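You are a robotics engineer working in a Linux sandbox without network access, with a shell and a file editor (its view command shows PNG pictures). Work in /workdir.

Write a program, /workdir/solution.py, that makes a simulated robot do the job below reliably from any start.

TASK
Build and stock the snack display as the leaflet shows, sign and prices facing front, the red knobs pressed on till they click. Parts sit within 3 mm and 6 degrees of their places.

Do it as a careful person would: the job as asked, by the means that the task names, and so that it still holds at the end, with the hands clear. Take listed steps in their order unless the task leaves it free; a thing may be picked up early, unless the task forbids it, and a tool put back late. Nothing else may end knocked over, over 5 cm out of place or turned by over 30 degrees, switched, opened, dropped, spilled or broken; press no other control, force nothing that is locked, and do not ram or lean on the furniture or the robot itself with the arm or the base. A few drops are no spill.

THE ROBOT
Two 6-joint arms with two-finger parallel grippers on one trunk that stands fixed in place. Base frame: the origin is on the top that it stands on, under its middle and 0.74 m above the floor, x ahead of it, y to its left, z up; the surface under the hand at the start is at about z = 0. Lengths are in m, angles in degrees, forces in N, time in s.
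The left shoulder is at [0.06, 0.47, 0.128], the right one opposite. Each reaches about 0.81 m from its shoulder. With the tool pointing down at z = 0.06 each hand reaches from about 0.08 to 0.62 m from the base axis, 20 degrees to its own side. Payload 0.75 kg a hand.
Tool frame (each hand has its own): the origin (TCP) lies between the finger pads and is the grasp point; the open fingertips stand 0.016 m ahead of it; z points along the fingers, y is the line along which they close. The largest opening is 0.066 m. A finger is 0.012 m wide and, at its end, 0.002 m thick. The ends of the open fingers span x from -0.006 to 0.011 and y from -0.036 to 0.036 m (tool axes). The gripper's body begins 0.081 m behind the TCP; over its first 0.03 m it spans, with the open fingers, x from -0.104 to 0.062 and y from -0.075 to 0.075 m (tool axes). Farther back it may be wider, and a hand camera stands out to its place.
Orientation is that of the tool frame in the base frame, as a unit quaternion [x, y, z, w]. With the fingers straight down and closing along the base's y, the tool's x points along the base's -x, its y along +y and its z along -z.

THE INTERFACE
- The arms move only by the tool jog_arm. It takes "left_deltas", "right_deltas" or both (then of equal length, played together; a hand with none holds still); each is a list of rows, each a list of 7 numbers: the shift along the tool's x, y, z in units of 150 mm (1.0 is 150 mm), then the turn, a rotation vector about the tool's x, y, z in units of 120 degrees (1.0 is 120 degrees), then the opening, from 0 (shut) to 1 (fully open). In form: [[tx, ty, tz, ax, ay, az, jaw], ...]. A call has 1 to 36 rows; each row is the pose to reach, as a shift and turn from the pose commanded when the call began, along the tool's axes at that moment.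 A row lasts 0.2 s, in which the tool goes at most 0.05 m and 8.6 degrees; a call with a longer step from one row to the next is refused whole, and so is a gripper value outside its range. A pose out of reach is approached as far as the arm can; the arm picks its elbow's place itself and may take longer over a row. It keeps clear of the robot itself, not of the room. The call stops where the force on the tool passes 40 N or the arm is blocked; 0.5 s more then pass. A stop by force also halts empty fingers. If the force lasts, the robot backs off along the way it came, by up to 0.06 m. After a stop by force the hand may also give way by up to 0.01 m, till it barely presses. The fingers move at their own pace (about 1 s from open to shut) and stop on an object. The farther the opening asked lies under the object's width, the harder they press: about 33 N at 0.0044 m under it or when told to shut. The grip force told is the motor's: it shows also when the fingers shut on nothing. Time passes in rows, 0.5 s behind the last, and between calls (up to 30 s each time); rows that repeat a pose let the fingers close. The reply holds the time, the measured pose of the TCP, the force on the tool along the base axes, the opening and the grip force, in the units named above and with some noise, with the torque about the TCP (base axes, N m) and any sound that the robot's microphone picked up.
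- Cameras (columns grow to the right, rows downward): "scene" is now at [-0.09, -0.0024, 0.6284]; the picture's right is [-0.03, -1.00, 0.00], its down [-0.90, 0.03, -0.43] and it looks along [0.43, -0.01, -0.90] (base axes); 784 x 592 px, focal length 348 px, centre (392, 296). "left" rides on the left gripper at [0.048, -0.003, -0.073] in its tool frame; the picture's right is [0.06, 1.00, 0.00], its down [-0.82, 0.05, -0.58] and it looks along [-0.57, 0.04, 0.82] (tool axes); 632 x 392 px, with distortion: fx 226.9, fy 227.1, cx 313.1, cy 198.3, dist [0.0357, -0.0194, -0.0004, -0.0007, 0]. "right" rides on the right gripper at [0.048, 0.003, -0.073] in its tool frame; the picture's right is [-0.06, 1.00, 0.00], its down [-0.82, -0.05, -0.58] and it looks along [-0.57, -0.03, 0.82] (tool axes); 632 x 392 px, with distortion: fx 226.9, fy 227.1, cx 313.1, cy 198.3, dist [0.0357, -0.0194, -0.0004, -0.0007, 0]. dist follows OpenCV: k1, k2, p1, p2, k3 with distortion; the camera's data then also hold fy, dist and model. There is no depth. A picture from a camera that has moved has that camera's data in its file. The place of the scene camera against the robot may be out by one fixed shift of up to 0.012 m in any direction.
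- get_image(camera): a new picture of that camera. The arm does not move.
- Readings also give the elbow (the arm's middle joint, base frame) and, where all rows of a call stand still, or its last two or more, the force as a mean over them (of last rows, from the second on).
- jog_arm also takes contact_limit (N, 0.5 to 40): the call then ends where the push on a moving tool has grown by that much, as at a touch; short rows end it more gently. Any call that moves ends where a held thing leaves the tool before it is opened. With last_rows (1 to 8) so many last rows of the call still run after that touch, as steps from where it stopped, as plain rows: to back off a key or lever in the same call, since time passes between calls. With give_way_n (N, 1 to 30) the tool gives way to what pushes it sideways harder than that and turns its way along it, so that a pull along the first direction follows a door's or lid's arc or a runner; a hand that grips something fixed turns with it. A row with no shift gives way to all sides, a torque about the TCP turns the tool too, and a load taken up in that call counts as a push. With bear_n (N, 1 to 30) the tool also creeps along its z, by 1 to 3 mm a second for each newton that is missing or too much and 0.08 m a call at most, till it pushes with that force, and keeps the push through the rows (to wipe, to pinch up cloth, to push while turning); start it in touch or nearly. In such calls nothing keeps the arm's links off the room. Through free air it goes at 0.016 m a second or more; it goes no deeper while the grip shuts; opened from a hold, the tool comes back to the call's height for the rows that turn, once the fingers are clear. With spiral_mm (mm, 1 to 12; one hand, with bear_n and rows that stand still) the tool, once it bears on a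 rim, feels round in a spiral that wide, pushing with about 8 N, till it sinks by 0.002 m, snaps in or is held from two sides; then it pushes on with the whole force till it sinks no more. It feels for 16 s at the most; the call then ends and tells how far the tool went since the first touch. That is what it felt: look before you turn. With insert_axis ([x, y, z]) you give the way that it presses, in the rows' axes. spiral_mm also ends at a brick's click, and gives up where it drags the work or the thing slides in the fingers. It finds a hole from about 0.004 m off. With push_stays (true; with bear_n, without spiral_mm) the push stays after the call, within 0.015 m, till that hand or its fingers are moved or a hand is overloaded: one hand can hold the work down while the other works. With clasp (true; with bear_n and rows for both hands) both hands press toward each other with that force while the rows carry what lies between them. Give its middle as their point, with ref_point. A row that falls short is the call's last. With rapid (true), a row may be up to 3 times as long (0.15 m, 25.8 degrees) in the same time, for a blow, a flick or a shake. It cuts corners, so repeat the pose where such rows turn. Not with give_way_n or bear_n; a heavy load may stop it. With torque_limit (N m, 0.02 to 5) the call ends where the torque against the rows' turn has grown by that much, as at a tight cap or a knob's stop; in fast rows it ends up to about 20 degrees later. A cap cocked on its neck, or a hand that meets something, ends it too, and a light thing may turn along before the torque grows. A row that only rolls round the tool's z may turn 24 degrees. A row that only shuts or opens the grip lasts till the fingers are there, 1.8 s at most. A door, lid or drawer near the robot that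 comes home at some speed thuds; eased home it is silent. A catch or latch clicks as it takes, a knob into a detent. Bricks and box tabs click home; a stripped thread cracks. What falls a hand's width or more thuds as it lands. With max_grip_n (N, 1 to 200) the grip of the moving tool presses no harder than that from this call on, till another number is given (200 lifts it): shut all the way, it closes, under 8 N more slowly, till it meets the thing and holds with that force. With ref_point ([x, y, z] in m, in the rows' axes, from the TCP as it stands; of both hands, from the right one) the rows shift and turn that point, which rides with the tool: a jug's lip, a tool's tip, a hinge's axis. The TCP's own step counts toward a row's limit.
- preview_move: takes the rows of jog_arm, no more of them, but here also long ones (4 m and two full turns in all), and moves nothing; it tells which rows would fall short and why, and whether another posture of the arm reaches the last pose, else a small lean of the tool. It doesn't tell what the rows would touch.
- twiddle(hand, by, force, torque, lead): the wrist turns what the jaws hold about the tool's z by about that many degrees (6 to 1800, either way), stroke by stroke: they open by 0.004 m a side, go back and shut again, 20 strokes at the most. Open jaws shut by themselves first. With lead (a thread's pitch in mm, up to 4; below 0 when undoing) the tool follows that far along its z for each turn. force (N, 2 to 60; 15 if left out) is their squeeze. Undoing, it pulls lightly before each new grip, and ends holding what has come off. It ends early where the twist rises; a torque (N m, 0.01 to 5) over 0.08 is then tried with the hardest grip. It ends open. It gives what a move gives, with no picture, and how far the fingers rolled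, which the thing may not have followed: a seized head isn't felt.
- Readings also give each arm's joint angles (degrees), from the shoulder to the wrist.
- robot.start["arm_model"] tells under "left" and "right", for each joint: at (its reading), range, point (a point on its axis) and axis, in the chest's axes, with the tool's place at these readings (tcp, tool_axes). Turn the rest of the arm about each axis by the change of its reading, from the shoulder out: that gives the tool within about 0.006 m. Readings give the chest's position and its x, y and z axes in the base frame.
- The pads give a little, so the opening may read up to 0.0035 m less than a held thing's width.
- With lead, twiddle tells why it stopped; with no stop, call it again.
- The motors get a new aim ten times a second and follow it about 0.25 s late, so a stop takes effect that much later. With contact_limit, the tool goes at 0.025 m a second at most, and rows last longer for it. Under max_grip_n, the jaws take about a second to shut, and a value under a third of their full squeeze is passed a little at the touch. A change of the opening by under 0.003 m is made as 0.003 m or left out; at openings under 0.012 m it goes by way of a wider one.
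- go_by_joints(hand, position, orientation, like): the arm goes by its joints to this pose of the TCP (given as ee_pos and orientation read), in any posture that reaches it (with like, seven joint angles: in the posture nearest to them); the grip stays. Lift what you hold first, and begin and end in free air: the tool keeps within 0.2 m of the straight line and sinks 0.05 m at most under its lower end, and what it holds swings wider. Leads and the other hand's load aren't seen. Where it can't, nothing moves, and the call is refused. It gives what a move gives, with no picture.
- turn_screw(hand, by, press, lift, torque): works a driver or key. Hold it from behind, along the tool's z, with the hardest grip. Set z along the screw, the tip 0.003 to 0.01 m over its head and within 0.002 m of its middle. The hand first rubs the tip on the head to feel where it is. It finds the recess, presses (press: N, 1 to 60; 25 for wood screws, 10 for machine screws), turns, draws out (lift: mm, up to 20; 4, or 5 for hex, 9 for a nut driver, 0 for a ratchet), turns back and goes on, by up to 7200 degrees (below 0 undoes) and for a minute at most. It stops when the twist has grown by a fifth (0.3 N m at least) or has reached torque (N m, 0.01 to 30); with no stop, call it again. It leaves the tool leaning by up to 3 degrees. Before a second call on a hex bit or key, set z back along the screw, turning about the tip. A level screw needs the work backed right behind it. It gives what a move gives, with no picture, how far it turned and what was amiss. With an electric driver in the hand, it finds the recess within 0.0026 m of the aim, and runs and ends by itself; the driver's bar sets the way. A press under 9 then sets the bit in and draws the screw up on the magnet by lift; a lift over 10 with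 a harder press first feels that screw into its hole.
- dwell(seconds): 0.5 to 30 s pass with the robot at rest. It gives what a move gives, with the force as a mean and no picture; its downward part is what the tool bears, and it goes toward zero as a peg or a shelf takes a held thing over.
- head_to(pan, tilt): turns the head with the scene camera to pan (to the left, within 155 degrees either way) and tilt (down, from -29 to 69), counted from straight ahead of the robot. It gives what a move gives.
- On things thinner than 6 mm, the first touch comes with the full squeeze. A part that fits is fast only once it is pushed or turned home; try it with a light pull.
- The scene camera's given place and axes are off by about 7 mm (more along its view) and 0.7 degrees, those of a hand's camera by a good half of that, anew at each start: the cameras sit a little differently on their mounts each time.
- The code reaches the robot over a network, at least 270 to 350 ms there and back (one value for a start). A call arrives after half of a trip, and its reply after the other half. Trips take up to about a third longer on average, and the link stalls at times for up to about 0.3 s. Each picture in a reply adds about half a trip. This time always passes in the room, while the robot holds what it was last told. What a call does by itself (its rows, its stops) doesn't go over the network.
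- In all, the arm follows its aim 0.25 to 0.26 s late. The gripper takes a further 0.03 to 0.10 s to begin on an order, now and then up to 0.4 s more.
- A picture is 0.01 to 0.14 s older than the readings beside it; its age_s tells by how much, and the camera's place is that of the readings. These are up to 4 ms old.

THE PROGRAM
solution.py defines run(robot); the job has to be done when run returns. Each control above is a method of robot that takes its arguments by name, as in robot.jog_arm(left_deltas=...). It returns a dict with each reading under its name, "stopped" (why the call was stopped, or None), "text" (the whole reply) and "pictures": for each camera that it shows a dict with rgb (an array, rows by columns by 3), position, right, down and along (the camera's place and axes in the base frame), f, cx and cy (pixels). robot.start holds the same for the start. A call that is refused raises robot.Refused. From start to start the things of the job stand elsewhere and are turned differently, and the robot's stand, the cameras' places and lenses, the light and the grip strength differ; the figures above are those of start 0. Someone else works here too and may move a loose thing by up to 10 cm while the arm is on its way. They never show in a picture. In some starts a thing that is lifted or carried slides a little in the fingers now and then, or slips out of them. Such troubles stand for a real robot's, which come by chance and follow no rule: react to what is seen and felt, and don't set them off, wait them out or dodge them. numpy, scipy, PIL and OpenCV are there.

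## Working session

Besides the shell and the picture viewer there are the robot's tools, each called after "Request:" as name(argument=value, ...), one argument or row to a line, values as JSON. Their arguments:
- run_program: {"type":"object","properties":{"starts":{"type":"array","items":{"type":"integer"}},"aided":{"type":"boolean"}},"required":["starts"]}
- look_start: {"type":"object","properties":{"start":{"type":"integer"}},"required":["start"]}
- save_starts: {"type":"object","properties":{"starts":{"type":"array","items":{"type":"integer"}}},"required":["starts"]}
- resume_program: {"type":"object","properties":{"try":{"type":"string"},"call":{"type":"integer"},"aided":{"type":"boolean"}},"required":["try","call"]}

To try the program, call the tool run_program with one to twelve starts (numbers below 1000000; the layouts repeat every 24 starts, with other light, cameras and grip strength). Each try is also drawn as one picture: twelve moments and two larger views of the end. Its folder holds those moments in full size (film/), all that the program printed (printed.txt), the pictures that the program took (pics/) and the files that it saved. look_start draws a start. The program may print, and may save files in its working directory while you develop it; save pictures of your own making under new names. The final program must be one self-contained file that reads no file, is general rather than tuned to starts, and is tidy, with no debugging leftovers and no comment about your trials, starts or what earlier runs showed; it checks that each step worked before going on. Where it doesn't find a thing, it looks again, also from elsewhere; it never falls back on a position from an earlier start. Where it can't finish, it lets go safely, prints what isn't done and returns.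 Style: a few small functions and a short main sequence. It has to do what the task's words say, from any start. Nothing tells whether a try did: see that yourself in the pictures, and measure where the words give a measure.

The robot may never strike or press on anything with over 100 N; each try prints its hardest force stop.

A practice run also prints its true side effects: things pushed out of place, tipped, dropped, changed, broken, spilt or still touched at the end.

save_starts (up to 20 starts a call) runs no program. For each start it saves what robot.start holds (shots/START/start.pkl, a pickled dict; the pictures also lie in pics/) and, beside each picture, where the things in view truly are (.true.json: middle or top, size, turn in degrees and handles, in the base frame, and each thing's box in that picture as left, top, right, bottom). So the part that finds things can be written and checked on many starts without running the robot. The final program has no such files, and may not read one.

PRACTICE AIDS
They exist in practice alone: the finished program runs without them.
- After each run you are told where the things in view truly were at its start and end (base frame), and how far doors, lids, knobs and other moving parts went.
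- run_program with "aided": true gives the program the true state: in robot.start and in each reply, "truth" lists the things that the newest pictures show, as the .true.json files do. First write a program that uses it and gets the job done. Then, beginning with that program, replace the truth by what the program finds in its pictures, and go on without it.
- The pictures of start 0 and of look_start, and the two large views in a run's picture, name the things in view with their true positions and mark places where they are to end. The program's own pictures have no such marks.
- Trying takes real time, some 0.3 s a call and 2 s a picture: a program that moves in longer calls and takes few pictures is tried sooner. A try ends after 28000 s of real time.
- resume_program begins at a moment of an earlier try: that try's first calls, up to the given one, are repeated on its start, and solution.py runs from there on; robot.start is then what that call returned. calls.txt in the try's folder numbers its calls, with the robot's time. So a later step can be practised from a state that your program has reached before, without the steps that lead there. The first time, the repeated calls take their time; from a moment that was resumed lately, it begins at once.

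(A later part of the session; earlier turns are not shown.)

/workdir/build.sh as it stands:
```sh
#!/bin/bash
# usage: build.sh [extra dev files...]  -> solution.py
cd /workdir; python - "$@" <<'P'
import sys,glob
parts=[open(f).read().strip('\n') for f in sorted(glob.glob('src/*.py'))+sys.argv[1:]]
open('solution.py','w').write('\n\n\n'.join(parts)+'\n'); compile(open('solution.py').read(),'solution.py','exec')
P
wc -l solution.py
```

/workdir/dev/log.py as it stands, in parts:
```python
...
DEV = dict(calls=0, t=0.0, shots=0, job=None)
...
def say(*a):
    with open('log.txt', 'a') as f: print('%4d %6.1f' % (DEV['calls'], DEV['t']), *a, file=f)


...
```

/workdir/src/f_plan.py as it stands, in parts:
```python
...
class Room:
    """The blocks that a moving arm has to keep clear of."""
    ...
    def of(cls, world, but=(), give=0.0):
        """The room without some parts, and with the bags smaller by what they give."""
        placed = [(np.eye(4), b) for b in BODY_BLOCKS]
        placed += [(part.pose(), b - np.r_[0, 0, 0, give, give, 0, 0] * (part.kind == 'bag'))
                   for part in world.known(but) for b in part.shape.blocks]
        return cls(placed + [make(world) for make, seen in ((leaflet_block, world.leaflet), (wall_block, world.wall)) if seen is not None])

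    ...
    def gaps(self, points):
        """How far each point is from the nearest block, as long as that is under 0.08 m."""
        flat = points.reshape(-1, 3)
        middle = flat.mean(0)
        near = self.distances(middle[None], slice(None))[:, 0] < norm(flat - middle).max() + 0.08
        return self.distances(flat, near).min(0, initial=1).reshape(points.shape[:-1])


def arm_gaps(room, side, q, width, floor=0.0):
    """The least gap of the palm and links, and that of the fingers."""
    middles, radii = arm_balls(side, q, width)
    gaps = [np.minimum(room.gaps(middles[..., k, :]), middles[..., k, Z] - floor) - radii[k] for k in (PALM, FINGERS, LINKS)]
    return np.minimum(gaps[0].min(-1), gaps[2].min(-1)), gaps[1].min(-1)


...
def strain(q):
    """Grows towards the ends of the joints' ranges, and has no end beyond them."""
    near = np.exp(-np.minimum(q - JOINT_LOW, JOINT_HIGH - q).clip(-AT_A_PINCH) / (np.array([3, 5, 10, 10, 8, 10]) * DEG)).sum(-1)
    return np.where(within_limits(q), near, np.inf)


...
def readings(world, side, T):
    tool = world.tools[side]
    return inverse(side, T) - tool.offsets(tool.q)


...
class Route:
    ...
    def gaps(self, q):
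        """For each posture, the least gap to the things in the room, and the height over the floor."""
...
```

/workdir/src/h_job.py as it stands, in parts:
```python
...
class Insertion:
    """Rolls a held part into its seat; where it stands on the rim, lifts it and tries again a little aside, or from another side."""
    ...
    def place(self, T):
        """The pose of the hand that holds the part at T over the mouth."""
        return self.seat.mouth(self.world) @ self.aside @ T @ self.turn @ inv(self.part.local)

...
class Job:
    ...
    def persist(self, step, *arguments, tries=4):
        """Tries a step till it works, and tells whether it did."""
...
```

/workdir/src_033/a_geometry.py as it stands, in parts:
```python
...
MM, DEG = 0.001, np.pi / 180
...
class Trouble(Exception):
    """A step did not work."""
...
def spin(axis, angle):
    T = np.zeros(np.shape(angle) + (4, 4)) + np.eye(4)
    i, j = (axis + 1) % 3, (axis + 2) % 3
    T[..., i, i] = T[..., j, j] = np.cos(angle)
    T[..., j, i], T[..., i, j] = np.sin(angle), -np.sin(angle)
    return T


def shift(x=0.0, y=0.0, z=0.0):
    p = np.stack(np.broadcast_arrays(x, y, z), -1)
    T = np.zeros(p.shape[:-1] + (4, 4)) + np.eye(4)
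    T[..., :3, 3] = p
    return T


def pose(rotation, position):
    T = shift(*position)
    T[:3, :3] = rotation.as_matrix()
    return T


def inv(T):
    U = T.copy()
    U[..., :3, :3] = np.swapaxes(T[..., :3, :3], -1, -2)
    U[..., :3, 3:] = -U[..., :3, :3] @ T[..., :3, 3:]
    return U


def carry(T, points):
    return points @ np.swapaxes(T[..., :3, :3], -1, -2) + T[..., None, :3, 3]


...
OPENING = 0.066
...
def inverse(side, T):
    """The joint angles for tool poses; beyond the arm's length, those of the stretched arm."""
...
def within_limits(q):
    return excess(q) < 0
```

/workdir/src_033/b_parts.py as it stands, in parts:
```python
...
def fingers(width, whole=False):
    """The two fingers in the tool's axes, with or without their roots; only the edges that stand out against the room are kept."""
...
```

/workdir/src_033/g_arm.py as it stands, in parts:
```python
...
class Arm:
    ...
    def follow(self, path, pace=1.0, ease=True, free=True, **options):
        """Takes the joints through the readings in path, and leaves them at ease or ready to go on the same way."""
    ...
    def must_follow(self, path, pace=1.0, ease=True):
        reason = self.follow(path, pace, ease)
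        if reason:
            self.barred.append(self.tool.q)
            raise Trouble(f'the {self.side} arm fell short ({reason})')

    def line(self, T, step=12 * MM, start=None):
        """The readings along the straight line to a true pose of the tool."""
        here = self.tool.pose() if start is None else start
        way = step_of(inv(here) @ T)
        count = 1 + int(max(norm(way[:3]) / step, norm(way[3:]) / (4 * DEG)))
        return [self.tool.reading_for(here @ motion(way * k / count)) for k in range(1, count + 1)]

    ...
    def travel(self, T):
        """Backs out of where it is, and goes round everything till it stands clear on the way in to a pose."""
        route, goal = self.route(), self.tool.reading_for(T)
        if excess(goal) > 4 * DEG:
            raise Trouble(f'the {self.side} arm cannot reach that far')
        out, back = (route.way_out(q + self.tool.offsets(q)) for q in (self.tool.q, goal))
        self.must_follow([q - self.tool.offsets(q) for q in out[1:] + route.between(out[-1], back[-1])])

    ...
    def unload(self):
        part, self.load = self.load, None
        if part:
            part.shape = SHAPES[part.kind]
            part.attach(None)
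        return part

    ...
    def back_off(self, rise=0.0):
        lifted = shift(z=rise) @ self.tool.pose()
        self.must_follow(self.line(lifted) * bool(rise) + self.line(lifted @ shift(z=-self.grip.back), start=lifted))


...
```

```bash
cd /workdir && sed -n 260,460p src/f_plan.py; grep -n "header" src/b_parts.py src/d_vision.py src/e_world.py src/c_belief.py
```

```text
    return part.pose()[Z, Z] < 0.9


def tumbles(world, room, part):
    """Moves that lay a fallen part down where one of the usual grips can stand it up."""
    takes, moves = ways_to_take(world, room, part, RESCUE_GRIPS), []
    for rest in RESTING[part.kind][1:] * 2:
        steep = [grip for grip in GRIPS[part.kind] if (rest @ ALIKE[part.kind] @ grip.pose)[:, Z, Z].min() < -0.45]
        usual = [Use(side, grip, cost=0.3 * grip.cost + REGRIP) for side in SIDES for grip in steep]
        moves += regrips(world, (room, room), part, takes, usual, lay(part.shape, rest))
    return moves


def regrips(world, rooms, part, takes, leaves, rest=np.eye(4)):
    """Moves to free spots, each with the cost of going on from there; a spot that leads no further is a last resort."""
    spots, ends = free_spots(world, rooms, part, rest), []
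    for room, uses in zip(rooms, (takes, leaves)):
        uses = sorted((use for use in uses if np.isfinite(use.cost)), key=lambda use: use.cost)[:60]
        if not uses:
            return []
        ends.append((uses, np.array([use.cost + guess(world, room, part, spots, use.side, use.grip) for use in uses])))
    detour = FAR_FETCHED + 20 * norm(spots[:, :3, 3] - world.plinth.middle())
    hopes = ends[0][1].min(0) + np.minimum(ends[1][1].min(0), detour) + RANDOM.exponential(0.5, len(spots))
    moves = []
    for k in np.argsort(hopes)[:min(14, np.isfinite(hopes).sum())]:
        best = []
        for room, (uses, costs) in zip(rooms, ends):
            rated = [(uses[i], rate(world, room, part, spots[k], uses[i].side, uses[i].grip))
                     for i in np.argsort(costs[:, k] + RANDOM.random(len(uses)))[:7]]
            best.append(min(((far.cost + here.cost, far, here) for far, here in rated), key=lambda entry: entry[0]))
        moves.append(Move(best[0][0] + REGRIP + min(best[1][0], detour[k]), *best[0][1:], spots[k]))
    return moves


def plan_rest(world, part, takes, rest=np.eye(4), shun=None):
    """A move that leaves a part on the table, well away from the point to shun."""
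    room, moves = Room.of(world, [part]), []
    spots = free_spots(world, [room], part, rest)
    if shun is not None:
        spots = spots[norm(spots[:, :3, 3] - shun) > 0.2]
    for take in takes:
        costs = guess(world, room, part, spots, take.side, take.grip) + RANDOM.random(len(spots))
        for spot in spots[np.argsort(costs)[:25]]:
            leave = rate(world, room, part, spot, take.side, take.grip)
            moves.append(Move(take.cost + leave.cost, take, leave, spot))
    if not any(np.isfinite(move.cost) for move in moves):
        raise Trouble(f'there is no room to put the {part} down')
    return cheapest(moves)


def plan_riddance(world, part, use):
    """A move that empties a hand: the part is left upright if the way it lies in the fingers allows that, else as nearly so as can be."""
    swings = motion(np.outer([0, 12, -12, 35, -35], np.r_[0, 0, 0, use.grip.pose[:3, Y]]) * DEG)
    for k, rest in enumerate([np.eye(4), *swings, *RESTING[part.kind][1:], *inv(np.array(RESTING[part.kind][1:]))]):
        with contextlib.suppress(Trouble):
            return plan_rest(world, part, [use], shift(z=5 * MM * bool(k)) @ lay(part.shape, rest))
    raise Trouble(f'there is no room to put the {part} down')


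def move_away(world, parts, point):
    """The first of the parts that can be moved well away from a point, with that move."""
    for part in parts:
        takes = sorted(ways_to_take(world, Room.of(world, [part]), part), key=lambda take: take.cost)
        with contextlib.suppress(Trouble):
            return part, plan_rest(world, part, takes[:5], shun=point)
    return None


def neighbours(world, point, but):
    """The loose parts near a point, the nearest first."""
    distances = {part: norm(carry(part.pose(), part.shape.outline) - point).min()
                 for part in world.loose() if part not in (world.plinth, *but)}
    return sorted((part for part in distances if distances[part] < 0.18), key=distances.get)


def make_room(world, part):
    """Returns a loose neighbour that makes a part hard to take, with a move that gets it out of the way."""
    def effort(*gone):
        return cheapest(ways_to_take(world, Room.of(world, [part, *gone]), part)).cost

    near = neighbours(world, part.middle(), [part])
    if (now := effort()) > 6 and effort(*near) < now - 2:
        return move_away(world, sorted(near, key=effort), part.middle())
    return None


def free_spots(world, rooms, part, rest, count=400):
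    """Poses of the part resting on the table with free room around it, drawn mostly from where both arms reach."""
    grid = free_table(world, 0.01)
    grid = grid[(grid[:, X] > 0.05) & (grid[:, X] < 0.6) & (abs(grid[:, Y]) < 0.44)]
    grid = grid[np.argsort(abs(grid[:, Y]) - RANDOM.gumbel(0, 0.1, len(grid)))[:4 * count]]
    spots = shift(*grid.T) @ spin(Z, RANDOM.uniform(0, 2 * np.pi, len(grid))) @ rest
    foot = part.shape.outline[carry(rest, part.shape.outline)[:, Z] < 12 * MM][::2]
    return spots[np.min([room.gaps(carry(spots, foot)) for room in rooms], (0, 2)) > 15 * MM][:count]


def viewpoints(world, side, target, count, sides=()):
    """Easy, free poses of the hand, well apart, from which its camera sees a point ahead of the fingers, from one of the given sides."""
    turns = spin(Z, RANDOM.uniform(0, 2 * np.pi, 600)) @ spin(Y, np.pi + RANDOM.uniform(-50, 40, 600) * DEG)
    T = shift(*target) @ turns @ shift(x=-0.005, z=-RANDOM.uniform(0.045, 0.175, 600) - world.floor())
    room, q = Room.of(world), inverse(side, T)
    T, q = T[strain(q) < 0.7], q[strain(q) < 0.7]
    clear = np.minimum(*arm_gaps(room, side, q, OPENING, world.floor())) > 45 * MM if len(q) else []
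    T, q, chosen = T[clear], q[clear], []
    rays = unit((T @ world.cameras[side].local)[:, :3, 3] - target)
    hidden = room.gaps(target + rays[:, None] * np.arange(0.045, 0.2, 0.008)[:, None]).min(1) < 0 if len(q) else 0
    costs = strain(q) + 0.2 * norm(q - world.tools[side].q) + 3 * norm(T[:, :3, 3] - target) + 2 * (1 + T[:, Z, Z]) + 2 * hidden
    if len(sides):
        costs += 4 * np.maximum(0, 0.65 - (rays @ np.transpose(sides)).max(1))
    for _ in range(min(count, len(q))):
        chosen.append(costs.argmin())
        costs = costs + 3 * np.exp(-norm(q - q[chosen[-1]]) / (45 * DEG))
    return T[chosen]


class Route:
    """Finds a way through the joints' space that keeps the arm and its load clear of everything."""

    def __init__(self, world, side, width, load=None, barred=(), floor=0.0):
        self.side, self.width, self.floor, self.room = side, width, floor, Room.of(world, [load])
        self.offsets = world.tools[side].offsets(world.tools[side].q)
        self.barred, self.margin = np.reshape(barred, (-1, 6)) + self.offsets, 25 * MM
        self.cargo = carry(load.local, load.shape.outline) if load else None

    def gaps(self, q):
        """For each posture, the least gap to the things in the room, and the height over the floor."""
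        middles, radii = arm_balls(self.side, q, self.width)
        middles, radii = middles[:, :LINKS.stop], radii[:LINKS.stop]
        gaps, heights = (self.room.gaps(middles) - radii).min(1), (middles[..., Z] - radii).min(1)
        if self.cargo is not None:
            points = carry(forward(self.side, q), self.cargo)
            gaps = np.minimum(gaps, self.room.gaps(points).min(1))
            heights = np.minimum(heights, points[..., Z].min(1) + min(self.floor, 0.03))
        return np.c_[gaps, heights - self.floor]

    def free(self, a, b):
        q = np.linspace(a, b, 2 + int(abs((b - a) * [1, 1, 0.9, 0.5, 0.5, 0.3]).sum() / (2.2 * DEG)))
        if np.any(norm(q[:, None] - self.barred) < self.berths):
            return False
        for some in (q[len(q) // 2:][:1], *np.array_split(q, 1 + len(q) // 12)):
            tips = forward(self.side, some)[:, :3, 3]
            needed = np.min([gap + 0.25 * norm(tips - end)[:, None] - 0.002 for end, gap in self.ends], 0).clip(None, self.margin)
            if np.any(self.gaps(some) < needed):
                return False
        return True

    def way_out(self, q):
        """The straight way from a posture till the hand is well clear: upward with a load, else back along the fingers."""
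        direction = -forward(self.side, q)[:3, Z] if self.cargo is None else np.eye(3)[Z]
        path = inverse(self.side, shift(*np.outer(np.arange(0, 0.14, 0.01), direction).T) @ forward(self.side, q))
        easy = excess(path[1:] - self.offsets) < max(0, excess(q - self.offsets) + 0.5 * DEG)
        path = path[:np.argmin(np.r_[True, easy & (abs(np.diff(path, axis=0)).max(1) < 12 * DEG), False])]
        gaps = self.gaps(path).clip(None, 0.8 * self.margin)
        marks = gaps[:np.argmax(np.r_[np.any(gaps < gaps[0].clip(None, 4 * MM) - 2 * MM, 1), True])] @ [1, 0.3]
        return list(path[:1 + np.argmax(marks > marks.max() - MM)])

    def detour(self, trees):
        """A random posture near those that the trees have reached, or between them; mostly higher and drawn in."""
        start, goal = (tree[int(len(tree) * RANDOM.random() ** 2)][-1] for tree in trees)
        while True:
            share = RANDOM.choice([0, 1, RANDOM.random()])
            q = start + share * (goal - start)
            if RANDOM.random() < 0.5:
                q = inverse(self.side, shift(*RANDOM.normal([0, 0.02 * SIDES[self.side], 0.07], 0.05)) @ forward(self.side, q))
            else:
                q = q + RANDOM.normal([0, -14, 0, 0, 0, 0], [10, 12, 15, 15, 15, 15]) * DEG
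            if within_limits(q := np.minimum(q - self.offsets, JOINT_HIGH - 0.5 * DEG)):
                return q + self.offsets

    def shorten(self, path):
        for k in range(len(path) - 2, 0, -1):
            if self.free(path[k - 1], path[k + 1]):
                del path[k]
        return path

    def between(self, start, goal):
        """Grows a tree from each end till they meet, with less margin the longer that takes; returns the waypoints after start."""
        self.ends = [(forward(self.side, q)[:3, 3], self.gaps(q[None])[0]) for q in (start, goal)]
        self.berths = (0.8 * np.minimum(norm(self.barred - start), norm(self.barred - goal))).clip(None, 20 * DEG)
        if self.free(start, goal):
            return [goal]
        trees, found = ([[start]], [[goal]]), []
        for attempt in range(1200):
            q, joined, self.margin = self.detour(trees), [], np.interp(attempt, [150, 900], [25 * MM, 9 * MM])
            for tree in trees:
                nearest = sorted(tree, key=lambda branch: length(branch + [q]) + norm(branch[-1] - q))[:3]
                joined.append(next((branch for branch in nearest if self.free(branch[-1], q)), None))
                tree += [joined[-1] + [q]] if joined[-1] else []
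            if all(joined):
                found.append(joined[0] + [q] + joined[1][::-1])
            if len(found) > 2 or (found and attempt > 40):
                return self.shorten(min(found, key=length))[1:]
        raise Trouble(f'the {self.side} arm finds no free way')


def length(path):
    return norm(np.diff(path, axis=0)).sum()
src/b_parts.py:100:    'header': Shape([prism(disc(11, s * MAST_X), 0, 55) for s in (-1, 1)] + [prism(rect(180, 6), 0, 55)],
src/b_parts.py:111:KIT = ([('plinth', 'black')] + [('header', 'yellow')] + 2 * [('shelf', 'white')] + [('bag', c) for c in COLUMNS for _ in (0, 1)]
src/e_world.py:18:    'plinth': (), 'mast': [(X, 91)], 'header': [(X, 90)], 'knob': [(X, 82)], 'riser': [(X, 90)],
src/e_world.py:24:          'header': (3, (np.r_[-44:45:4], (37, 40, 43, 46)), (np.r_[-80:-61:3, 62:81:3], (41, 44, 47)))}
```

```bash
cd /workdir && cat > dev/drop.py <<'E'
MODES = dict(line.strip().split(':') for line in open('/workdir/dev/MODES'))
MODE = MODES.get(os.getcwd().split('start')[-1], MODES.get('*', ''))
plain_insert = Job.insert
def dropping_insert(self, arm, seat, turn):
    part = arm.load
    if 'flat' in MODE and part.kind == 'header' and not DEV.get('dropped'):
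        DEV['dropped'] = 1
        room, options = Room.of(self.world, [part]), []
        P = part.pose(); base = shift(*P[:2, 3], 0.018) @ spin(Z, np.arctan2(P[1, 0], P[0, 0]))
        for a, turn_, dx, dy in itertools.product((45, -45), range(-60, 61, 20), (-.04, 0, .04), (-.04, 0, .04)):
            U = shift(dx, dy, 0) @ base @ spin(Z, turn_ * DEG) @ spin(X, a * DEG); T = U @ inv(part.local); q = readings(self.world, arm.side, T)
            if within_limits(q):
                flat = shift(dx, dy, 0) @ base @ spin(Z, turn_ * DEG) @ spin(X, 2 * a * DEG)
                g = min(*arm_gaps(room, arm.side, inverse(arm.side, T), 0.05), room.gaps(carry(flat, part.shape.outline)).min(), 0.015)
                options.append((g - 0.002 * strain(q) - 0.02 * np.hypot(dx, dy) - 1e-5 * abs(turn_) + 0.002 * (a > 0) * (1 if 'a' in MODE[4:] else -1), T))
        g, T = max(options, key=lambda o: o[0])
        say('DEV drop, gap', g)
        arm.travel(shift(z=0.03) @ T); arm.must_follow(arm.line(T))
        arm.unload(); arm.fingers(0.05); arm.back_off(); arm.jaw = 0.05 / OPENING
        part.known, part.doubted = False, True
        raise Trouble('DEV dropped the header')
    return plain_insert(self, arm, seat, turn)
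Job.insert = dropping_insert
plain_sink = Insertion.sink
def wedging_sink(self):
    if 'wedge' in MODE and self.part.kind == 'header' and not DEV.get('wedged'):
        DEV['wedged'] = 1; say('DEV wedge')
        self.arm.follow(self.arm.line(self.place(shift(z=-12 * MM))), 0.5, free=False)
        self.arm.follow(self.arm.line(self.place(shift(z=-12 * MM) @ spin(Y, 4 * DEG) @ spin(X, 14 * DEG))), 0.5, free=False)
        self.arm.follow(self.arm.line(self.place(shift(z=14 * MM) @ spin(Y, 4 * DEG) @ spin(X, 14 * DEG))), 0.5, free=False)
        return False
    return plain_sink(self)
Insertion.sink = wedging_sink
def only_build(self):
    for _ in range(12):
        if self.world.rearranged:
            self.persist(self.prepare)
            self.world.rearranged = False
        if not self.persist(self.advance, tries=10) or all(s.part for s in self.seats[:5]): return
Job.build = only_build
E
printf '5:flata\n14:flatb\n19:wedge\n20:wedge\n' > dev/MODES; ls dev; grep -n "rearranged" src/*.py; ./build.sh dev/log.py dev/drop.py; mkdir -p /tmp/mk; export OMP_NUM_THREADS=1; sed -i 's/^MODE = .*/MODE = MODES.get(os.getcwd().split("start")[-1], MODES.get("*", ""))/' dev/drop.py; D=/tmp/mk/start5 timeout 560 python -u exp/mock.py 5 2>&1 | tail -20; grep -v "look\|probed\|grip \|approached" /tmp/mk/start5/log.txt | cut -c1-200 | tail -60
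```

```text
KEEP
MODES
drop.py
log.py
only.py
selfcol.py
steep.py
steps.py
src/e_world.py:67:        self.plinth, self.leaflet, self.wall, self.rearranged = self.parts[0], None, None, False
src/e_world.py:401:    world.rearranged = True
src/h_job.py:565:            if self.world.rearranged:
src/h_job.py:567:                self.world.rearranged = False
2508 solution.py
Not in place: left riser, right riser, lower shelf, upper shelf, upper green bag, upper pink bag, upper blue bag, lower green bag, lower pink bag, lower blue bag, pink tag, green tag, blue tag
MOCK sim 381 s, 132 calls, 62 pictures, cpu 78 s
header[1.8, 80.8, 151.0] knob[-98.9, 79.4, 208.0] knob[97.0, 77.5, 208.0] mast[-99.3, 79.4, 10.0] mast[97.6, 78.0, 10.0]
  68  154.0    vote pink tag 0.72  
  68  154.0    vote green tag 0.28  
  68  154.0    sits [-1.3  1.6  0.9 -0.2 -0.2  0. ] True
  68  154.0 glance
  69  154.0 ===== right mast
  69  154.0    sits [139.  -78.5  -9.6   0.1  -0.1  79.9] False
  70  158.9 pick mast [ 318. -176.  104.] right w18@0,130 lean40 cost0.3
  73  163.7    vote blue tag 0.49  
  73  163.7    vote green tag 0.85  
  77  170.3    vote blue tag 0.65  
  77  170.3    in hand [-0.6 -0.5 -1.  -0.   0.1  0. ]
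  77  170.3 insert [  3.7   0.    8.3   0.  -18.    0. ]
  79  175.3    vote pink tag 0.55  
  82  179.8    vote pink tag 0.46  
  88  187.0    roll [2.6,0.6,4.9] [0.7,0.0,1.6] [-0.9,0.2,-1.6] [-1.0,-0.2,-4.0] [-0.6,0.4,-7.6]
  90  188.8 leave; in hand [-0.5 -0.5 -0.6  0.   0.1  0. ]
  93  193.1    sits [-0.9 -0.1 -0.4  0.1  0.1 -0. ] True
  93  193.1 glance
  94  193.1 ===== header
  94  193.1    sits [-166.4  153.3 -150.1    0.     0.   -32.7] False
  95  198.2 pick header [476. 261.  27.] left w6@0,40 lean-10 cost0.5
 104  213.0    in hand [-0.5 -0.4 -0.1  0.   0.2 -0.1]
 104  213.0 insert [ 0.  -3.5  7.2 25.5  0.   0. ]
 115  230.1    roll [0.2,-1.6,3.4] [-0.2,-0.1,0.7] [-0.4,1.3,-1.9] [-0.1,1.7,-5.4] [-0.4,1.8,-9.0]
 119  234.3 leave; in hand [-1.1 -0.5  0.  -0.1  0.2 -0.1]
 122  238.4    vote pink tag 0.58  
 122  238.4    sits [ 0.2  0.9  9.2 -0.2  5.9  0.6] False
 124  241.2    vote green tag 0.2  
 124  241.2    sits [-1.1  1.8  2.2 -0.1 -0.1  0.1] True
 124  241.2    sits [-1.1  1.8  2.2 -0.1 -0.1  0.1] True
 124  241.2 glance
 125  241.2    sits [ 2.4  1.6  0.8 -0.4  0.7  0.4] True
 125  241.2 ===== left knob
 125  241.2 pick knob [139. 370.  16.] left w27@3,26 lean20 cost7.4
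 134  257.2    in hand [-0.6  0.2 -0.   0.1  0.3 -0. ]
 134  257.2 insert [ -3.7   0.    9.    0.  -24.    0. ]
 136  264.2    vote pink tag 0.43  
 139  268.7    vote pink tag 0.51  
 145  276.7    vote pink tag 0.52  
 145  276.7    roll [-2.3,0.1,5.9] [-1.0,0.3,3.0] [0.4,0.2,0.3] [-0.2,0.7,-4.1] [-0.5,0.6,-7.6]
 146  279.3    reply {'heard': 'snap'}
 147  284.2    reply {'heard': 'snap'}
 147  284.2 leave; in hand [-0.6  0.3 -0.1  0.3  0.3 -0. ]
 149  288.4 glance
 150  288.4    sits [2.3 2.3 0.5 0.  0.7 0.5] True
 150  288.4 ===== right knob
 150  288.4 pick riser [ 82. 289.  27.] left w28@1,33 lean30 cost0.8 to [0.53 0.39]
 159  304.7    in hand [ 0.4  0.5 -0.4 -0.  -0.1 -0.1]
 159  304.7 set down
 166  319.2 pick knob [ 11. 333.  16.] left w27@-7,22 lean-60 cost10.6
 177  344.5    in hand [ 0.  -0.1  0.1  0.1  0.1 -0. ]
 177  344.5 insert [  0.    3.7   9.  -24.    0.    0. ]
 188  363.4    roll [-0.1,2.4,5.5] [-0.5,0.5,1.5] [-0.4,-1.0,-1.3] [-0.2,-0.7,-6.9] [-0.6,0.4,-10.8]
 189  366.0    reply {'heard': 'snap'}
 190  370.9    reply {'heard': 'snap'}
 190  370.9 leave; in hand [-0.2 -0.2  0.   0.1  1.  -0. ]
 193  379.8 glance
 194  379.8 glance
 195  379.8    sits [ 2.3  2.4  0.5 -0.1  0.5  0.6] True
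 195  379.8 end; cpu 78
```

```bash
cd /workdir && sed -i 's/^MODE = .*/def mode(): return MODES.get(os.getcwd().split("start")[-1], MODES.get("*", ""))/; s/ in MODE\[/ in mode()[/; s/ in MODE and/ in mode() and/' dev/drop.py && ./build.sh dev/log.py dev/drop.py; export OMP_NUM_THREADS=1; mv dev/KEEP dev/KEEP_off; DROP="3" D=/tmp/mk/start7 timeout 560 python -u exp/mock.py 7 2>&1 | tail -20; grep -v "look\|probed\|grip \|approached\|vote .* tag" /tmp/mk/start7/log.txt | cut -c1-200 | tail -70
```

```text
2508 solution.py
   MOCK: dropped ('header', 'yellow') [0.67 0.35 0.01] [0. 1. 0.]
Trouble: the header has slipped out of the fingers
Not in place: left riser, right riser, lower shelf, upper shelf, upper green bag, upper pink bag, upper blue bag, lower green bag, lower pink bag, lower blue bag, pink tag, green tag, blue tag
MOCK sim 564 s, 194 calls, 91 pictures, cpu 177 s
header[1.0, 78.9, 151.0] knob[-96.1, 78.6, 208.0] knob[97.2, 78.2, 208.0] mast[-96.9, 78.7, 10.0] mast[98.3, 78.5, 10.0]
  97  201.4 recover
  99  205.2 glance
 100  205.2    detect header 0.7 [654. 331.  11.] up [0. 1. 0.]
 101  210.0 glance
 102  210.0 search header
 104  213.8    vote header 1.5  unsure
 104  213.8    detect header 0 [655. 331.  11.] up [0. 1. 0.]
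 106  216.2    detect header 0.77 [654. 331.  13.] up [-0.   1.   0.1]
 108  222.0    detect header 0 [655. 332.  13.] up [-0.   1.   0.1]
 111  232.5    vote header 1.5  unsure
 111  232.5    vote header 1.5  unsure
 111  232.5    detect header 0.99 [655. 332.  11.] up [-0.  1.  0.]
 111  232.5 glance
 112  232.5 ===== header
 112  232.5    sits [-228.3 -293.9 -139.    84.8  -35.5  -35.6] False
 112  232.5 pick header [655. 332.  11.] left w55@2,28 lean15 cost42.8
 122  254.8    in hand [ 0.4 -0.3 -0.4  0.1 -0.1  0.2]
 122  254.8 insert [ 0.  -3.5  7.2 25.5  0.   0. ]
 134  277.0    roll [0.2,-3.3,4.4] [0.3,-0.4,0.5] [-0.4,1.1,-2.7] [-0.5,1.3,-5.6] [-0.1,0.4,-9.7]
 138  281.2 leave; in hand [ 0.4 -0.4 -0.5  0.1 -0.1  0.2]
 141  285.1    sits [ 0.5  0.1  1.2 -0.1 -0.4 -0.1] True
 143  291.5    vote header 1.5  unsure
 149  307.9    vote header 1.5 INVERTED 
 149  307.9    sits [  0.    0.4  56.1 179.5  -0.5   0.7] False
 149  307.9 pick header [417.  11. 178.] right w55@0,28 lean0 cost12.1
 157  326.9    in hand [-1.  -0.3  0.4  0.1  0.   0.2]
 157  326.9 insert [  0.    3.5   7.2 -25.5   0.    0. ]
 169  348.1    roll [0.5,2.3,4.4] [0.0,1.0,1.1] [0.8,-1.1,-2.1] [0.6,-1.0,-4.8] [-0.0,0.3,-8.3]
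 174  354.1    reply {'stopped': 'contact'}
 175  354.1 leave; in hand [-1.2 -0.4  0.3  0.2  0.   0.2]
 178  358.0    sits [-0.3  0.4  0.3  0.1 -0.   0.1] True
 181  366.5    vote header 1.48  unsure
 186  378.0    vote header 1.5  
 186  378.0    sits [  -0.4   -0.    -0.     0.    -0.4 -179.9] False
 187  382.2 pick header [418.  11. 178.] left w6@-35,40 lean30 cost6.3 to [0.52 0.36]
 195  397.9    in hand [-0.7 -0.6 -0.2 -0.1  0.2 -0.1]
 195  397.9 set down
 202  410.8    sits [-114.1 -345.1 -150.6   -0.1    0.1  -92.3] False
 202  410.8 pick header [520. 360.  27.] left w6@65,40 lean-30 cost3.8
 212  427.8    in hand [ 0.2 -0.   0.7  0.   0.2  0.1]
 212  427.8 insert [ 0.  -3.5  7.2 25.5  0.   0. ]
 223  447.5    roll [0.4,-2.3,4.4] [-0.5,-0.8,0.5] [-0.4,0.6,-2.5] [-0.1,0.7,-5.4] [1.0,0.2,-9.1]
 228  453.5    reply {'stopped': 'contact'}
 229  453.5 leave; in hand [ 0.3 -0.1  1.5 -0.   0.5  0.2]
 232  457.8    sits [ 0.4  0.3  0.1  0.1 -0.1  0.1] True
 232  457.8 ===== prepare
 232  457.8    leaflet ([0.549, -0.033, 0.545, -0.463], 23) wall 0.899
 232  457.8 glance
 233  457.8 ===== left knob
 233  457.8 pick knob [270. 383.  16.] left w27@-2,21 lean-40 cost4.9
 243  476.9    in hand [-0.4 -0.   0.  -0.   0.6  0. ]
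 243  476.9 insert [ 3.7  0.   9.   0.  24.   0. ]
 254  497.0    roll [3.0,-0.6,5.8] [1.1,-0.3,2.6] [-0.2,-0.2,-0.8] [0.3,-0.3,-6.0] [1.1,-0.1,-9.6]
 255  499.6    reply {'heard': 'snap'}
 256  504.5    reply {'heard': 'snap'}
 256  504.5 leave; in hand [-1.  -0.   0.1 -0.1  2.7  0. ]
 258  508.9 glance
 259  508.9    sits [ 0.4  0.5 -0.1  0.1  0.1 -0.2] True
 259  508.9 ===== right knob
 259  508.9 pick knob [187. 342.  16.] left w27@-1,21 lean-30 cost1.7
 268  526.4    in hand [-0.2  0.2  0.4 -0.1 -0.9 -0. ]
 268  526.4 insert [ 0.  -3.7  9.  24.   0.   0. ]
 279  547.1    roll [0.2,-2.4,6.2] [-0.0,-1.1,2.6] [-0.4,0.9,-0.1] [-0.4,0.5,-4.8] [-0.5,-0.5,-8.5]
 280  549.7    reply {'heard': 'snap'}
 281  554.6    reply {'heard': 'snap'}
 281  554.6 leave; in hand [-0.2  0.2  0.7 -0.  -3.7  0. ]
 284  562.9 glance
 285  562.9 glance
 286  562.9    sits [ 0.   0.6 -0.1  0.2 -0.   0. ] True
 286  562.9 end; cpu 178
```

Request:
run_program(
  starts=[5,14,19,20],
)

```text
start 5: the program ran to its end; ended at 1811 s after 654 calls; force stops 1, the hardest at 56 N; side effects: none; picture: runs/034_start5/film.png
truly, at the start (base frame, m): display plinth middle [0.277, 0.057, 0.018], turned -80.0 degrees; riser middle [0.081, 0.29, 0.027], turned 139.0 degrees; bag shelf middle [0.227, 0.367, 0.012], turned -91.0 degrees; pink mini bag middle [0.345, -0.39, 0.04], turned -135.0 degrees; green mini bag middle [0.23, -0.303, 0.04], turned 80.0 degrees; blue mini bag middle [0.374, -0.278, 0.04], turned 176.0 degrees; sign mast middle [0.308, -0.127, 0.104], turned -108.0 degrees; riser middle [0.029, 0.115, 0.027], turned 176.0 degrees; bag shelf middle [0.326, 0.402, 0.012], turned -88.0 degrees; pink mini bag middle [0.135, -0.177, 0.04], turned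 -105.0 degrees; green mini bag middle [0.023, -0.25, 0.04], turned -93.0 degrees; blue mini bag middle [0.272, -0.403, 0.04], turned 55.0 degrees; sign mast middle [0.318, -0.177, 0.104], turned -111.0 degrees; header sign middle [0.477, 0.261, 0.028], turned -113.0 degrees; pink price tag middle [0.094, 0.037, 0.016], turned -33.0 degrees; green price tag middle [0.193, -0.184, 0.016], turned -84.0 degrees
truly, at the end (base frame, m): display plinth middle [0.236, 0.061, 0.018], turned -76.0 degrees; riser middle [0.081, 0.29, 0.027], turned 139.0 degrees; bag shelf middle [0.228, 0.37, 0.012], turned -90.0 degrees; pink mini bag middle [0.345, -0.39, 0.04], turned -135.0 degrees; green mini bag middle [0.23, -0.303, 0.04], turned 80.0 degrees; blue mini bag middle [0.374, -0.278, 0.04], turned 176.0 degrees; sign mast middle [0.441, 0.0, 0.06], turned 62.0 degrees; riser middle [0.029, 0.115, 0.027], turned 176.0 degrees; bag shelf middle [0.327, 0.402, 0.012], turned -88.0 degrees; pink mini bag middle [0.135, -0.177, 0.04], turned -105.0 degrees; green mini bag middle [0.023, -0.25, 0.04], turned -93.0 degrees; blue mini bag middle [0.272, -0.403, 0.04], turned 55.0 degrees; sign mast middle [0.287, 0.175, 0.114], turned 15.0 degrees; header sign middle [0.397, -0.112, 0.058], turned 40.0 degrees; pink price tag middle [0.094, 0.037, 0.016], turned -34.0 degrees; green price tag middle [0.193, -0.184, 0.016], turned -84.0 degrees
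Trouble: DEV dropped the header
Trouble: the header has slipped out of the fingers
Trouble: the header is not where it was
Trouble: the header is not where it was
Trouble: the mast does not sit in its place
Trouble: the mast does not sit in its place
Trouble: the mast has slipped out of the fingers
Trouble: the header is not where it was
Trouble: the header is not where it was
Trouble: the header is not where it was
Trouble: the header is not where it was
Trouble: the mast is not where it was
Trouble: the mast is not where it was
Trouble: the mast is not where it was
Trouble: the mast is not where it was
Trouble: the mast is not where it was
Trouble: the mast is not where it was
Trouble: the mast is not where it was
Trouble: the mast is not where it was
Trouble: the mast is not where it was
Trouble: the mast is not where it was
Not in place: right mast, header, left knob, right knob, left riser, right riser, lower shelf, upper shelf, upper green bag, upper pink bag, upper blue bag, lower green bag, lower pink bag, lower blue bag, pink tag, green tag, blue tag

start 14: the program ran to its end; ended at 2581 s after 976 calls; force stops 2, the hardest at 43 N; side effects: none; picture: runs/034_start14/film.png
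truly, at the start (base frame, m): display plinth middle [0.383, -0.002, 0.018], turned -96.0 degrees; riser middle [0.219, 0.5, 0.027], turned 169.0 degrees; bag shelf middle [0.301, 0.327, 0.012], turned -90.0 degrees; pink mini bag middle [0.328, -0.3, 0.04], turned 20.0 degrees; green mini bag middle [0.162, -0.245, 0.04], turned -14.0 degrees; blue mini bag middle [0.207, -0.019, 0.04], turned 89.0 degrees; sign mast middle [0.559, -0.061, 0.104], turned -87.0 degrees; riser middle [0.146, 0.016, 0.027], turned 88.0 degrees; bag shelf middle [0.376, 0.282, 0.012], turned 81.0 degrees; pink mini bag middle [0.165, -0.32, 0.04], turned 158.0 degrees; green mini bag middle [0.211, 0.064, 0.04], turned 93.0 degrees; blue mini bag middle [0.41, -0.225, 0.04], turned 128.0 degrees; sign mast middle [0.352, -0.247, 0.104], turned -109.0 degrees; header sign middle [0.526, 0.277, 0.028], turned -130.0 degrees; pink price tag middle [0.238, -0.114, 0.016], turned -103.0 degrees; green price tag middle [0.171, 0.146, 0.016], turned 158.0 degrees
truly, at the end (base frame, m): display plinth middle [0.334, -0.015, 0.018], turned -83.0 degrees; riser middle [0.219, 0.5, 0.027], turned 169.0 degrees; bag shelf middle [0.301, 0.327, 0.012], turned -90.0 degrees; pink mini bag middle [0.328, -0.3, 0.04], turned 20.0 degrees; green mini bag middle [0.162, -0.245, 0.04], turned -14.0 degrees; blue mini bag middle [0.207, -0.019, 0.04], turned 89.0 degrees; sign mast middle [0.388, 0.076, 0.116], turned 30.0 degrees; riser middle [0.143, 0.014, 0.027], turned 92.0 degrees; bag shelf middle [0.376, 0.282, 0.012], turned 81.0 degrees; pink mini bag middle [0.165, -0.32, 0.04], turned 158.0 degrees; green mini bag middle [0.164, 0.062, 0.013], turned 100.0 degrees; blue mini bag middle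 [0.41, -0.225, 0.04], turned 128.0 degrees; sign mast middle [0.466, -0.016, 0.02], turned 178.0 degrees; header sign middle [0.369, 0.048, 0.03], turned -1.0 degrees; pink price tag middle [0.233, -0.115, 0.016], turned -93.0 degrees; green price tag middle [0.157, 0.148, 0.016], turned 158.0 degrees
Trouble: DEV dropped the header
Trouble: the header does not go in
Trouble: the header is not where it was
Trouble: the header does not sit in its place
Trouble: the header is not where it was
Trouble: the mast does not sit in its place
Trouble: the mast is not where it was
Trouble: the mast does not sit in its place
Trouble: the place for the mast is not where it was
Trouble: the header is not where it was
Trouble: the print on the pink tag is not to be seen
Trouble: the mast is not where it was
Trouble: the mast does not sit in its place
Trouble: the mast is not where it was
Trouble: the mast is not where it was
Trouble: the mast is not where it was
Trouble: the mast does not sit in its place
Trouble: the mast is not where it was
Trouble: the mast is not where it was
Trouble: the mast is not where it was
Trouble: the mast is not where it was
Trouble: the mast is not where it was
Trouble: the fingers shut on 22 mm, which is not the mast
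Trouble: the left arm fell short (stopped in row 8 (left hand): the force on the tool passed its limit at 42 N (the readings are from after the stop); the commanded pose is now the measured one)
Trouble: the mast does not sit in its place
Trouble: the mast is not where it was
Trouble: the mast is not where it was
Not in place: left mast, right mast, header, left knob, right knob, left riser, right riser, lower shelf, upper shelf, upper green bag, upper pink bag, upper blue bag, lower green bag, lower pink bag, lower blue bag, pink tag, green tag, blue tag

start 19: the program ran to its end; ended at 1823 s after 765 calls; force stops 0; side effects: none; picture: runs/034_start19/film.png
truly, at the start (base frame, m): display plinth middle [0.398, 0.062, 0.018], turned -90.0 degrees; riser middle [0.575, 0.287, 0.027], turned -67.0 degrees; bag shelf middle [0.291, 0.332, 0.012], turned -90.0 degrees; pink mini bag middle [0.294, -0.133, 0.04], turned 4.0 degrees; green mini bag middle [0.335, -0.335, 0.04], turned -88.0 degrees; blue mini bag middle [0.194, -0.109, 0.04], turned 61.0 degrees; sign mast middle [0.381, -0.178, 0.104], turned -68.0 degrees; riser middle [0.248, 0.08, 0.027], turned -162.0 degrees; bag shelf middle [0.406, 0.358, 0.012], turned -94.0 degrees; pink mini bag middle [0.193, -0.217, 0.04], turned 76.0 degrees; green mini bag middle [0.242, -0.01, 0.04], turned 139.0 degrees; blue mini bag middle [0.172, -0.331, 0.04], turned 71.0 degrees; sign mast middle [0.499, -0.192, 0.104], turned -114.0 degrees; header sign middle [0.465, 0.367, 0.028], turned -91.0 degrees; pink price tag middle [0.4, -0.426, 0.016], turned 163.0 degrees; green price tag middle [0.403, -0.353, 0.016], turned -126.0 degrees
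truly, at the end (base frame, m): display plinth middle [0.394, 0.031, 0.018], turned -96.0 degrees; riser middle [0.575, 0.287, 0.027], turned -67.0 degrees; bag shelf middle [0.291, 0.332, 0.012], turned -90.0 degrees; pink mini bag middle [0.284, -0.102, 0.028], turned -6.0 degrees; green mini bag middle [0.335, -0.335, 0.04], turned -88.0 degrees; blue mini bag middle [0.18, -0.117, 0.04], turned 63.0 degrees; sign mast middle [0.522, 0.012, 0.01], turned 165.0 degrees; riser middle [0.248, 0.08, 0.027], turned -162.0 degrees; bag shelf middle [0.406, 0.358, 0.012], turned -94.0 degrees; pink mini bag middle [0.193, -0.217, 0.04], turned 76.0 degrees; green mini bag middle [0.212, -0.043, 0.013], turned 141.0 degrees; blue mini bag middle [0.172, -0.331, 0.04], turned 71.0 degrees; sign mast middle [0.224, -0.038, 0.056], turned -69.0 degrees; header sign middle [0.246, -0.155, 0.054], turned 130.0 degrees; pink price tag middle [0.4, -0.426, 0.016], turned 163.0 degrees; green price tag middle [0.403, -0.353, 0.016], turned -126.0 degrees
Trouble: the left arm cannot reach that far
Trouble: the mast does not sit in its place
Trouble: the header does not go in
Trouble: the header does not sit in its place
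Trouble: the mast does not sit in its place
Trouble: the place for the mast is not where it was
Trouble: the mast does not sit in its place
Trouble: the mast has shifted in the fingers
Trouble: the mast has shifted in the fingers
Trouble: the mast does not sit in its place
Trouble: the fingers shut on 6 mm, which is not the mast
Trouble: the mast is not where it was
Not in place: left mast, right mast, header, left knob, right knob, left riser, right riser, lower shelf, upper shelf, upper green bag, upper pink bag, upper blue bag, lower green bag, lower pink bag, lower blue bag, pink tag, green tag, blue tag

start 20: the program ran to its end; ended at 1325 s after 490 calls; force stops 1, the hardest at 48 N; side effects: display mast0 is still touched; picture: runs/034_start20/film.png
truly, at the start (base frame, m): display plinth middle [0.321, 0.063, 0.018], turned 86.0 degrees; riser middle [0.271, 0.297, 0.027], turned 10.0 degrees; bag shelf middle [0.327, 0.399, 0.012], turned -88.0 degrees; pink mini bag middle [0.331, -0.273, 0.04], turned -30.0 degrees; green mini bag middle [0.101, -0.232, 0.04], turned -25.0 degrees; blue mini bag middle [0.345, -0.176, 0.04], turned 117.0 degrees; sign mast middle [0.473, -0.111, 0.104], turned -127.0 degrees; riser middle [0.224, 0.508, 0.027], turned 137.0 degrees; bag shelf middle [0.396, 0.365, 0.012], turned -91.0 degrees; pink mini bag middle [0.204, -0.335, 0.04], turned 95.0 degrees; green mini bag middle [0.518, 0.1, 0.04], turned -118.0 degrees; blue mini bag middle [0.251, -0.129, 0.04], turned -150.0 degrees; sign mast middle [0.445, -0.179, 0.104], turned -61.0 degrees; header sign middle [0.567, 0.277, 0.028], turned -19.0 degrees; pink price tag middle [0.321, -0.356, 0.016], turned -58.0 degrees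; green price tag middle [0.169, -0.13, 0.016], turned -133.0 degrees
truly, at the end (base frame, m): display plinth middle [0.321, 0.063, 0.018], turned 86.0 degrees; riser middle [0.271, 0.297, 0.027], turned 10.0 degrees; bag shelf middle [0.327, 0.399, 0.012], turned -88.0 degrees; pink mini bag middle [0.331, -0.273, 0.04], turned -30.0 degrees; green mini bag middle [0.101, -0.232, 0.04], turned -25.0 degrees; blue mini bag middle [0.345, -0.176, 0.04], turned 117.0 degrees; sign mast middle [0.213, -0.048, 0.126], turned 177.0 degrees; riser middle [0.224, 0.508, 0.027], turned 137.0 degrees; bag shelf middle [0.396, 0.365, 0.012], turned -91.0 degrees; pink mini bag middle [0.204, -0.335, 0.04], turned 95.0 degrees; green mini bag middle [0.518, 0.1, 0.04], turned -118.0 degrees; blue mini bag middle [0.251, -0.129, 0.04], turned -150.0 degrees; sign mast middle [0.238, 0.075, 0.033], turned 7.0 degrees; header sign middle [0.133, 0.132, 0.022], turned -174.0 degrees; pink price tag middle [0.321, -0.356, 0.016], turned -58.0 degrees; green price tag middle [0.169, -0.13, 0.016], turned -133.0 degrees
Trouble: the header does not sit in its place
Trouble: the mast does not sit in its place
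Trouble: the mast does not sit in its place
Trouble: the left arm fell short (stopped in row 5 (left hand): the force on the tool passed its limit at 48 N (the readings are from after the stop); the commanded pose is now the measured one)
 or not p.camera.parent))])
                                                                                                                                                                                                            ^^^^^^^^^^^^^
AttributeError: 'Fit' object has no attribute 'paint'
```

```bash
cd /workdir; ls runs | tail -6; for s in 5; do grep -v "look\|grip \|approached\|vote .* tag" runs/034_start$s/log.txt | cut -c1-190 | awk '/DEV/{p=1} p' | head -90; done
```

```text
033_start98
033_start99
034_start14
034_start19
034_start20
034_start5
 103  276.2 DEV drop, gap 0.01573670988882592
 108  296.1 TROUBLE in install : DEV dropped the header
 108  296.1 recover
 108  296.1 glance
 109  296.1    detect header 0.9 [469. 288.  11.] up [-0.  1. -0.]
 111  307.3 glance
 112  307.3 search header
 114  311.3    vote header 1.44  unsure
 114  311.3    vote header 1.44  unsure
 114  311.3    detect header 0.73 [468. 288.  11.] up [0. 1. 0.]
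 116  317.1    vote header 1.11  unsure
 116  317.1    detect header 0 [466. 287.  11.] up [0. 1. 0.]
 118  325.5    vote header 1.5  unsure
 118  325.5    detect header 0 [466. 287.  11.] up [0. 1. 0.]
 121  337.5    detect header 0 [466. 287.  11.] up [0. 1. 0.]
 121  337.5 glance
 122  337.5 ===== header
 122  337.5    sits [-220.5  139.8 -138.7   61.3   80.2   80.7] False
 122  337.5 pick header [466. 287.  11.] left w55@-4,28 lean93 cost45.0
 125  346.8    vote header 1.5  unsure
 127  350.7    vote header 1.5  unsure
 131  357.5    in hand [ 1.9 -2.  -0.2  0.3  0.1 -0.1]
 131  357.5 insert [ 0.  -3.5  7.2 25.5  0.   0. ]
 135  376.6    probed [7.7, 42.0, 59.5, 29.1, 0.1, -0.8] F [-0.4, 0.7, 0.0] came over
 136  381.3    probed [-0.6, -3.5, 14.5, 25.7, 0.2, -0.1] F [-0.4, -1.3, 1.7] lined up False
 138  383.1    probed [-0.7, -3.6, 6.4, 25.6, 0.6, 0.4] F [0.8, -2.1, 1.3] lined up True
 144  392.4    roll [-0.1,-3.2,4.6] [-0.2,-0.9,0.4] [0.0,0.5,-3.4] [-0.2,1.0,-6.0] [-0.1,-0.3,-9.9]
 144  392.4    probed [0.2, 0.3, -11.7, -0.8, -0.1, 0.3] F [0.3, -1.0, 0.8] rolled True
 148  399.4    probed [-2.2, -0.0, -67.0, 0.6, 0.6, 0.5] F [1.1, -0.5, 4.6] sunk True
 148  399.4 leave; in hand [ 2.  -3.  -0.2 -0.1  0.1 -0.2]
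 151  405.3    sits [-0.9 -0.3  0.3  1.   0.1  0.5] True
 154  414.1    vote header 1.5 INVERTED 
 154  414.1    sits [ -0.2   0.2  54.8  -0.2 180.    0.6] False
 154  414.1 pick header [355.  72. 177.] left w55@6,28 lean45 cost15.7
 158  434.5    vote header 1.5  
 163  443.9    in hand [ 0.9  2.1  0.  -0.   0.2 -0.2]
 163  443.9 insert [ 0.  -3.5  7.2 25.5  0.   0. ]
 167  464.2    probed [-13.0, 15.2, 25.6, 28.9, -0.4, -0.1] F [1.0, -1.3, -1.3] came over
 168  468.4    probed [-0.5, -5.5, 16.6, 25.6, -0.0, -0.3] F [0.2, -0.7, 1.5] lined up False
 170  470.2    probed [-0.7, -3.7, 6.5, 25.5, 0.4, -0.6] F [0.0, -0.4, 1.1] lined up True
 175  477.5    roll [0.2,-2.8,4.6] [0.5,-0.4,1.2] [0.3,0.3,1.3] [0.3,-0.2,1.1]
 175  477.5    probed [-0.6, -1.2, 0.1, 5.5, 0.1, -0.3] F [1.0, -1.0, 6.3] rolled False
 176  482.1    probed [0.9, -4.2, 14.4, 25.4, -0.3, -0.2] F [0.7, -0.7, 0.9] lined up False
 178  483.9    probed [-0.8, -4.7, 5.7, 25.5, 0.5, -0.2] F [-0.9, -0.1, 0.7] lined up True
 178  483.9 glance
 185  493.7    roll [-0.4,-1.2,5.4] [-0.4,-0.5,0.0] [0.1,1.4,-2.0] [0.1,0.2,-5.8] [-0.1,-0.2,-9.5]
 185  493.7    probed [-1.4, -0.1, -10.5, -0.1, 0.2, 0.1] F [0.9, -0.8, 0.1] rolled True
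 189  501.0    probed [-0.9, -0.7, -67.2, -0.1, 0.0, 0.1] F [1.6, -1.0, 4.4] sunk True
 189  501.0 leave; in hand [ 0.1  7.6 -0.2 -0.3 -0.4 -1.5]
 192  506.3    sits [ 0.1  0.3 -0.5  1.9  0.   0.5] True
 195  516.0    vote header 1.5  unsure
 197  521.6    vote header 1.46  
 197  521.6    sits [  0.4  -0.1  -0.4  -0.1   0.2 179.8] False
 197  521.6 pick header [354.  72. 177.] left w6@0,40 lean0 cost3.1
 204  539.2    reply {'stopped': 'stopped in row 6 (left hand): the held thing left the tool; the commanded pose is now the measured one', 'stopped in row 6 (left hand)': 
 204  539.2 TROUBLE in follow : the header has slipped out of the fingers
 204  539.2 recover
 206  543.0 glance
 207  543.0    detect header 0 [353.  73. 233.] up [-0.  0.  1.]
 208  549.4 glance
 209  549.4    detect header 0.53 [494. 119.  28.] up [ 0. -0.  1.]
 209  549.4 search header
 211  555.9    detect header 0 [494. 119.  28.] up [ 0. -0.  1.]
 213  559.3    detect header 0 [494. 119.  28.] up [ 0. -0.  1.]
 215  562.7    detect header 0 [494. 119.  28.] up [ 0. -0.  1.]
 217  568.8    vote header 0.58  unsure
 217  568.8    detect header 0.46 [536. 251.  38.] up [ 0.   1.  -0.2]
 220  580.8    detect header 0 [536. 251.  38.] up [ 0.   1.  -0.2]
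 223  588.7    detect header 0 [536. 251.  38.] up [ 0.   1.  -0.2]
 226  596.5    detect header 0 [537. 251.  38.] up [ 0.   1.  -0.2]
 229  603.0    detect header 0 [536. 251.  38.] up [ 0.   1.  -0.2]
 231  607.0    detect header 0 [536. 251.  38.] up [ 0.   1.  -0.2]
 234  614.6    detect header 0 [536. 251.  38.] up [ 0.   1.  -0.2]
 237  622.2    detect header 0 [536. 251.  38.] up [ 0.   1.  -0.2]
 240  628.4    detect header 0 [536. 251.  38.] up [ 0.   1.  -0.2]
 242  631.6    detect header 0 [537. 251.  38.] up [ 0.   1.  -0.2]
 244  635.1    detect header 0 [537. 251.  38.] up [ 0.   1.  -0.2]
 244  635.1 TROUBLE in search : the header is not to be found
 244  635.1 glance
 245  635.1    detect header 0.52 [500.  82.  27.] up [0. 0. 1.]
 245  635.1 ===== header
 248  645.3 TROUBLE in install : the header is not where it was
 248  645.3 recover
 248  645.3 glance
 250  652.0 glance
 251  652.0 search header
 253  656.7    detect header 0 [500.  83.  27.] up [ 0. -0.  1.]
 255  660.2    detect header 0 [500.  83.  27.] up [ 0. -0.  1.]
 257  663.6    detect header 0 [500.  83.  27.] up [ 0. -0.  1.]
 258  669.6    reply {'stopped': 'stopped in row 16 (left hand): the force on the tool passed its limit at 56 N (the readings are from after the stop); the commanded pose 
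```

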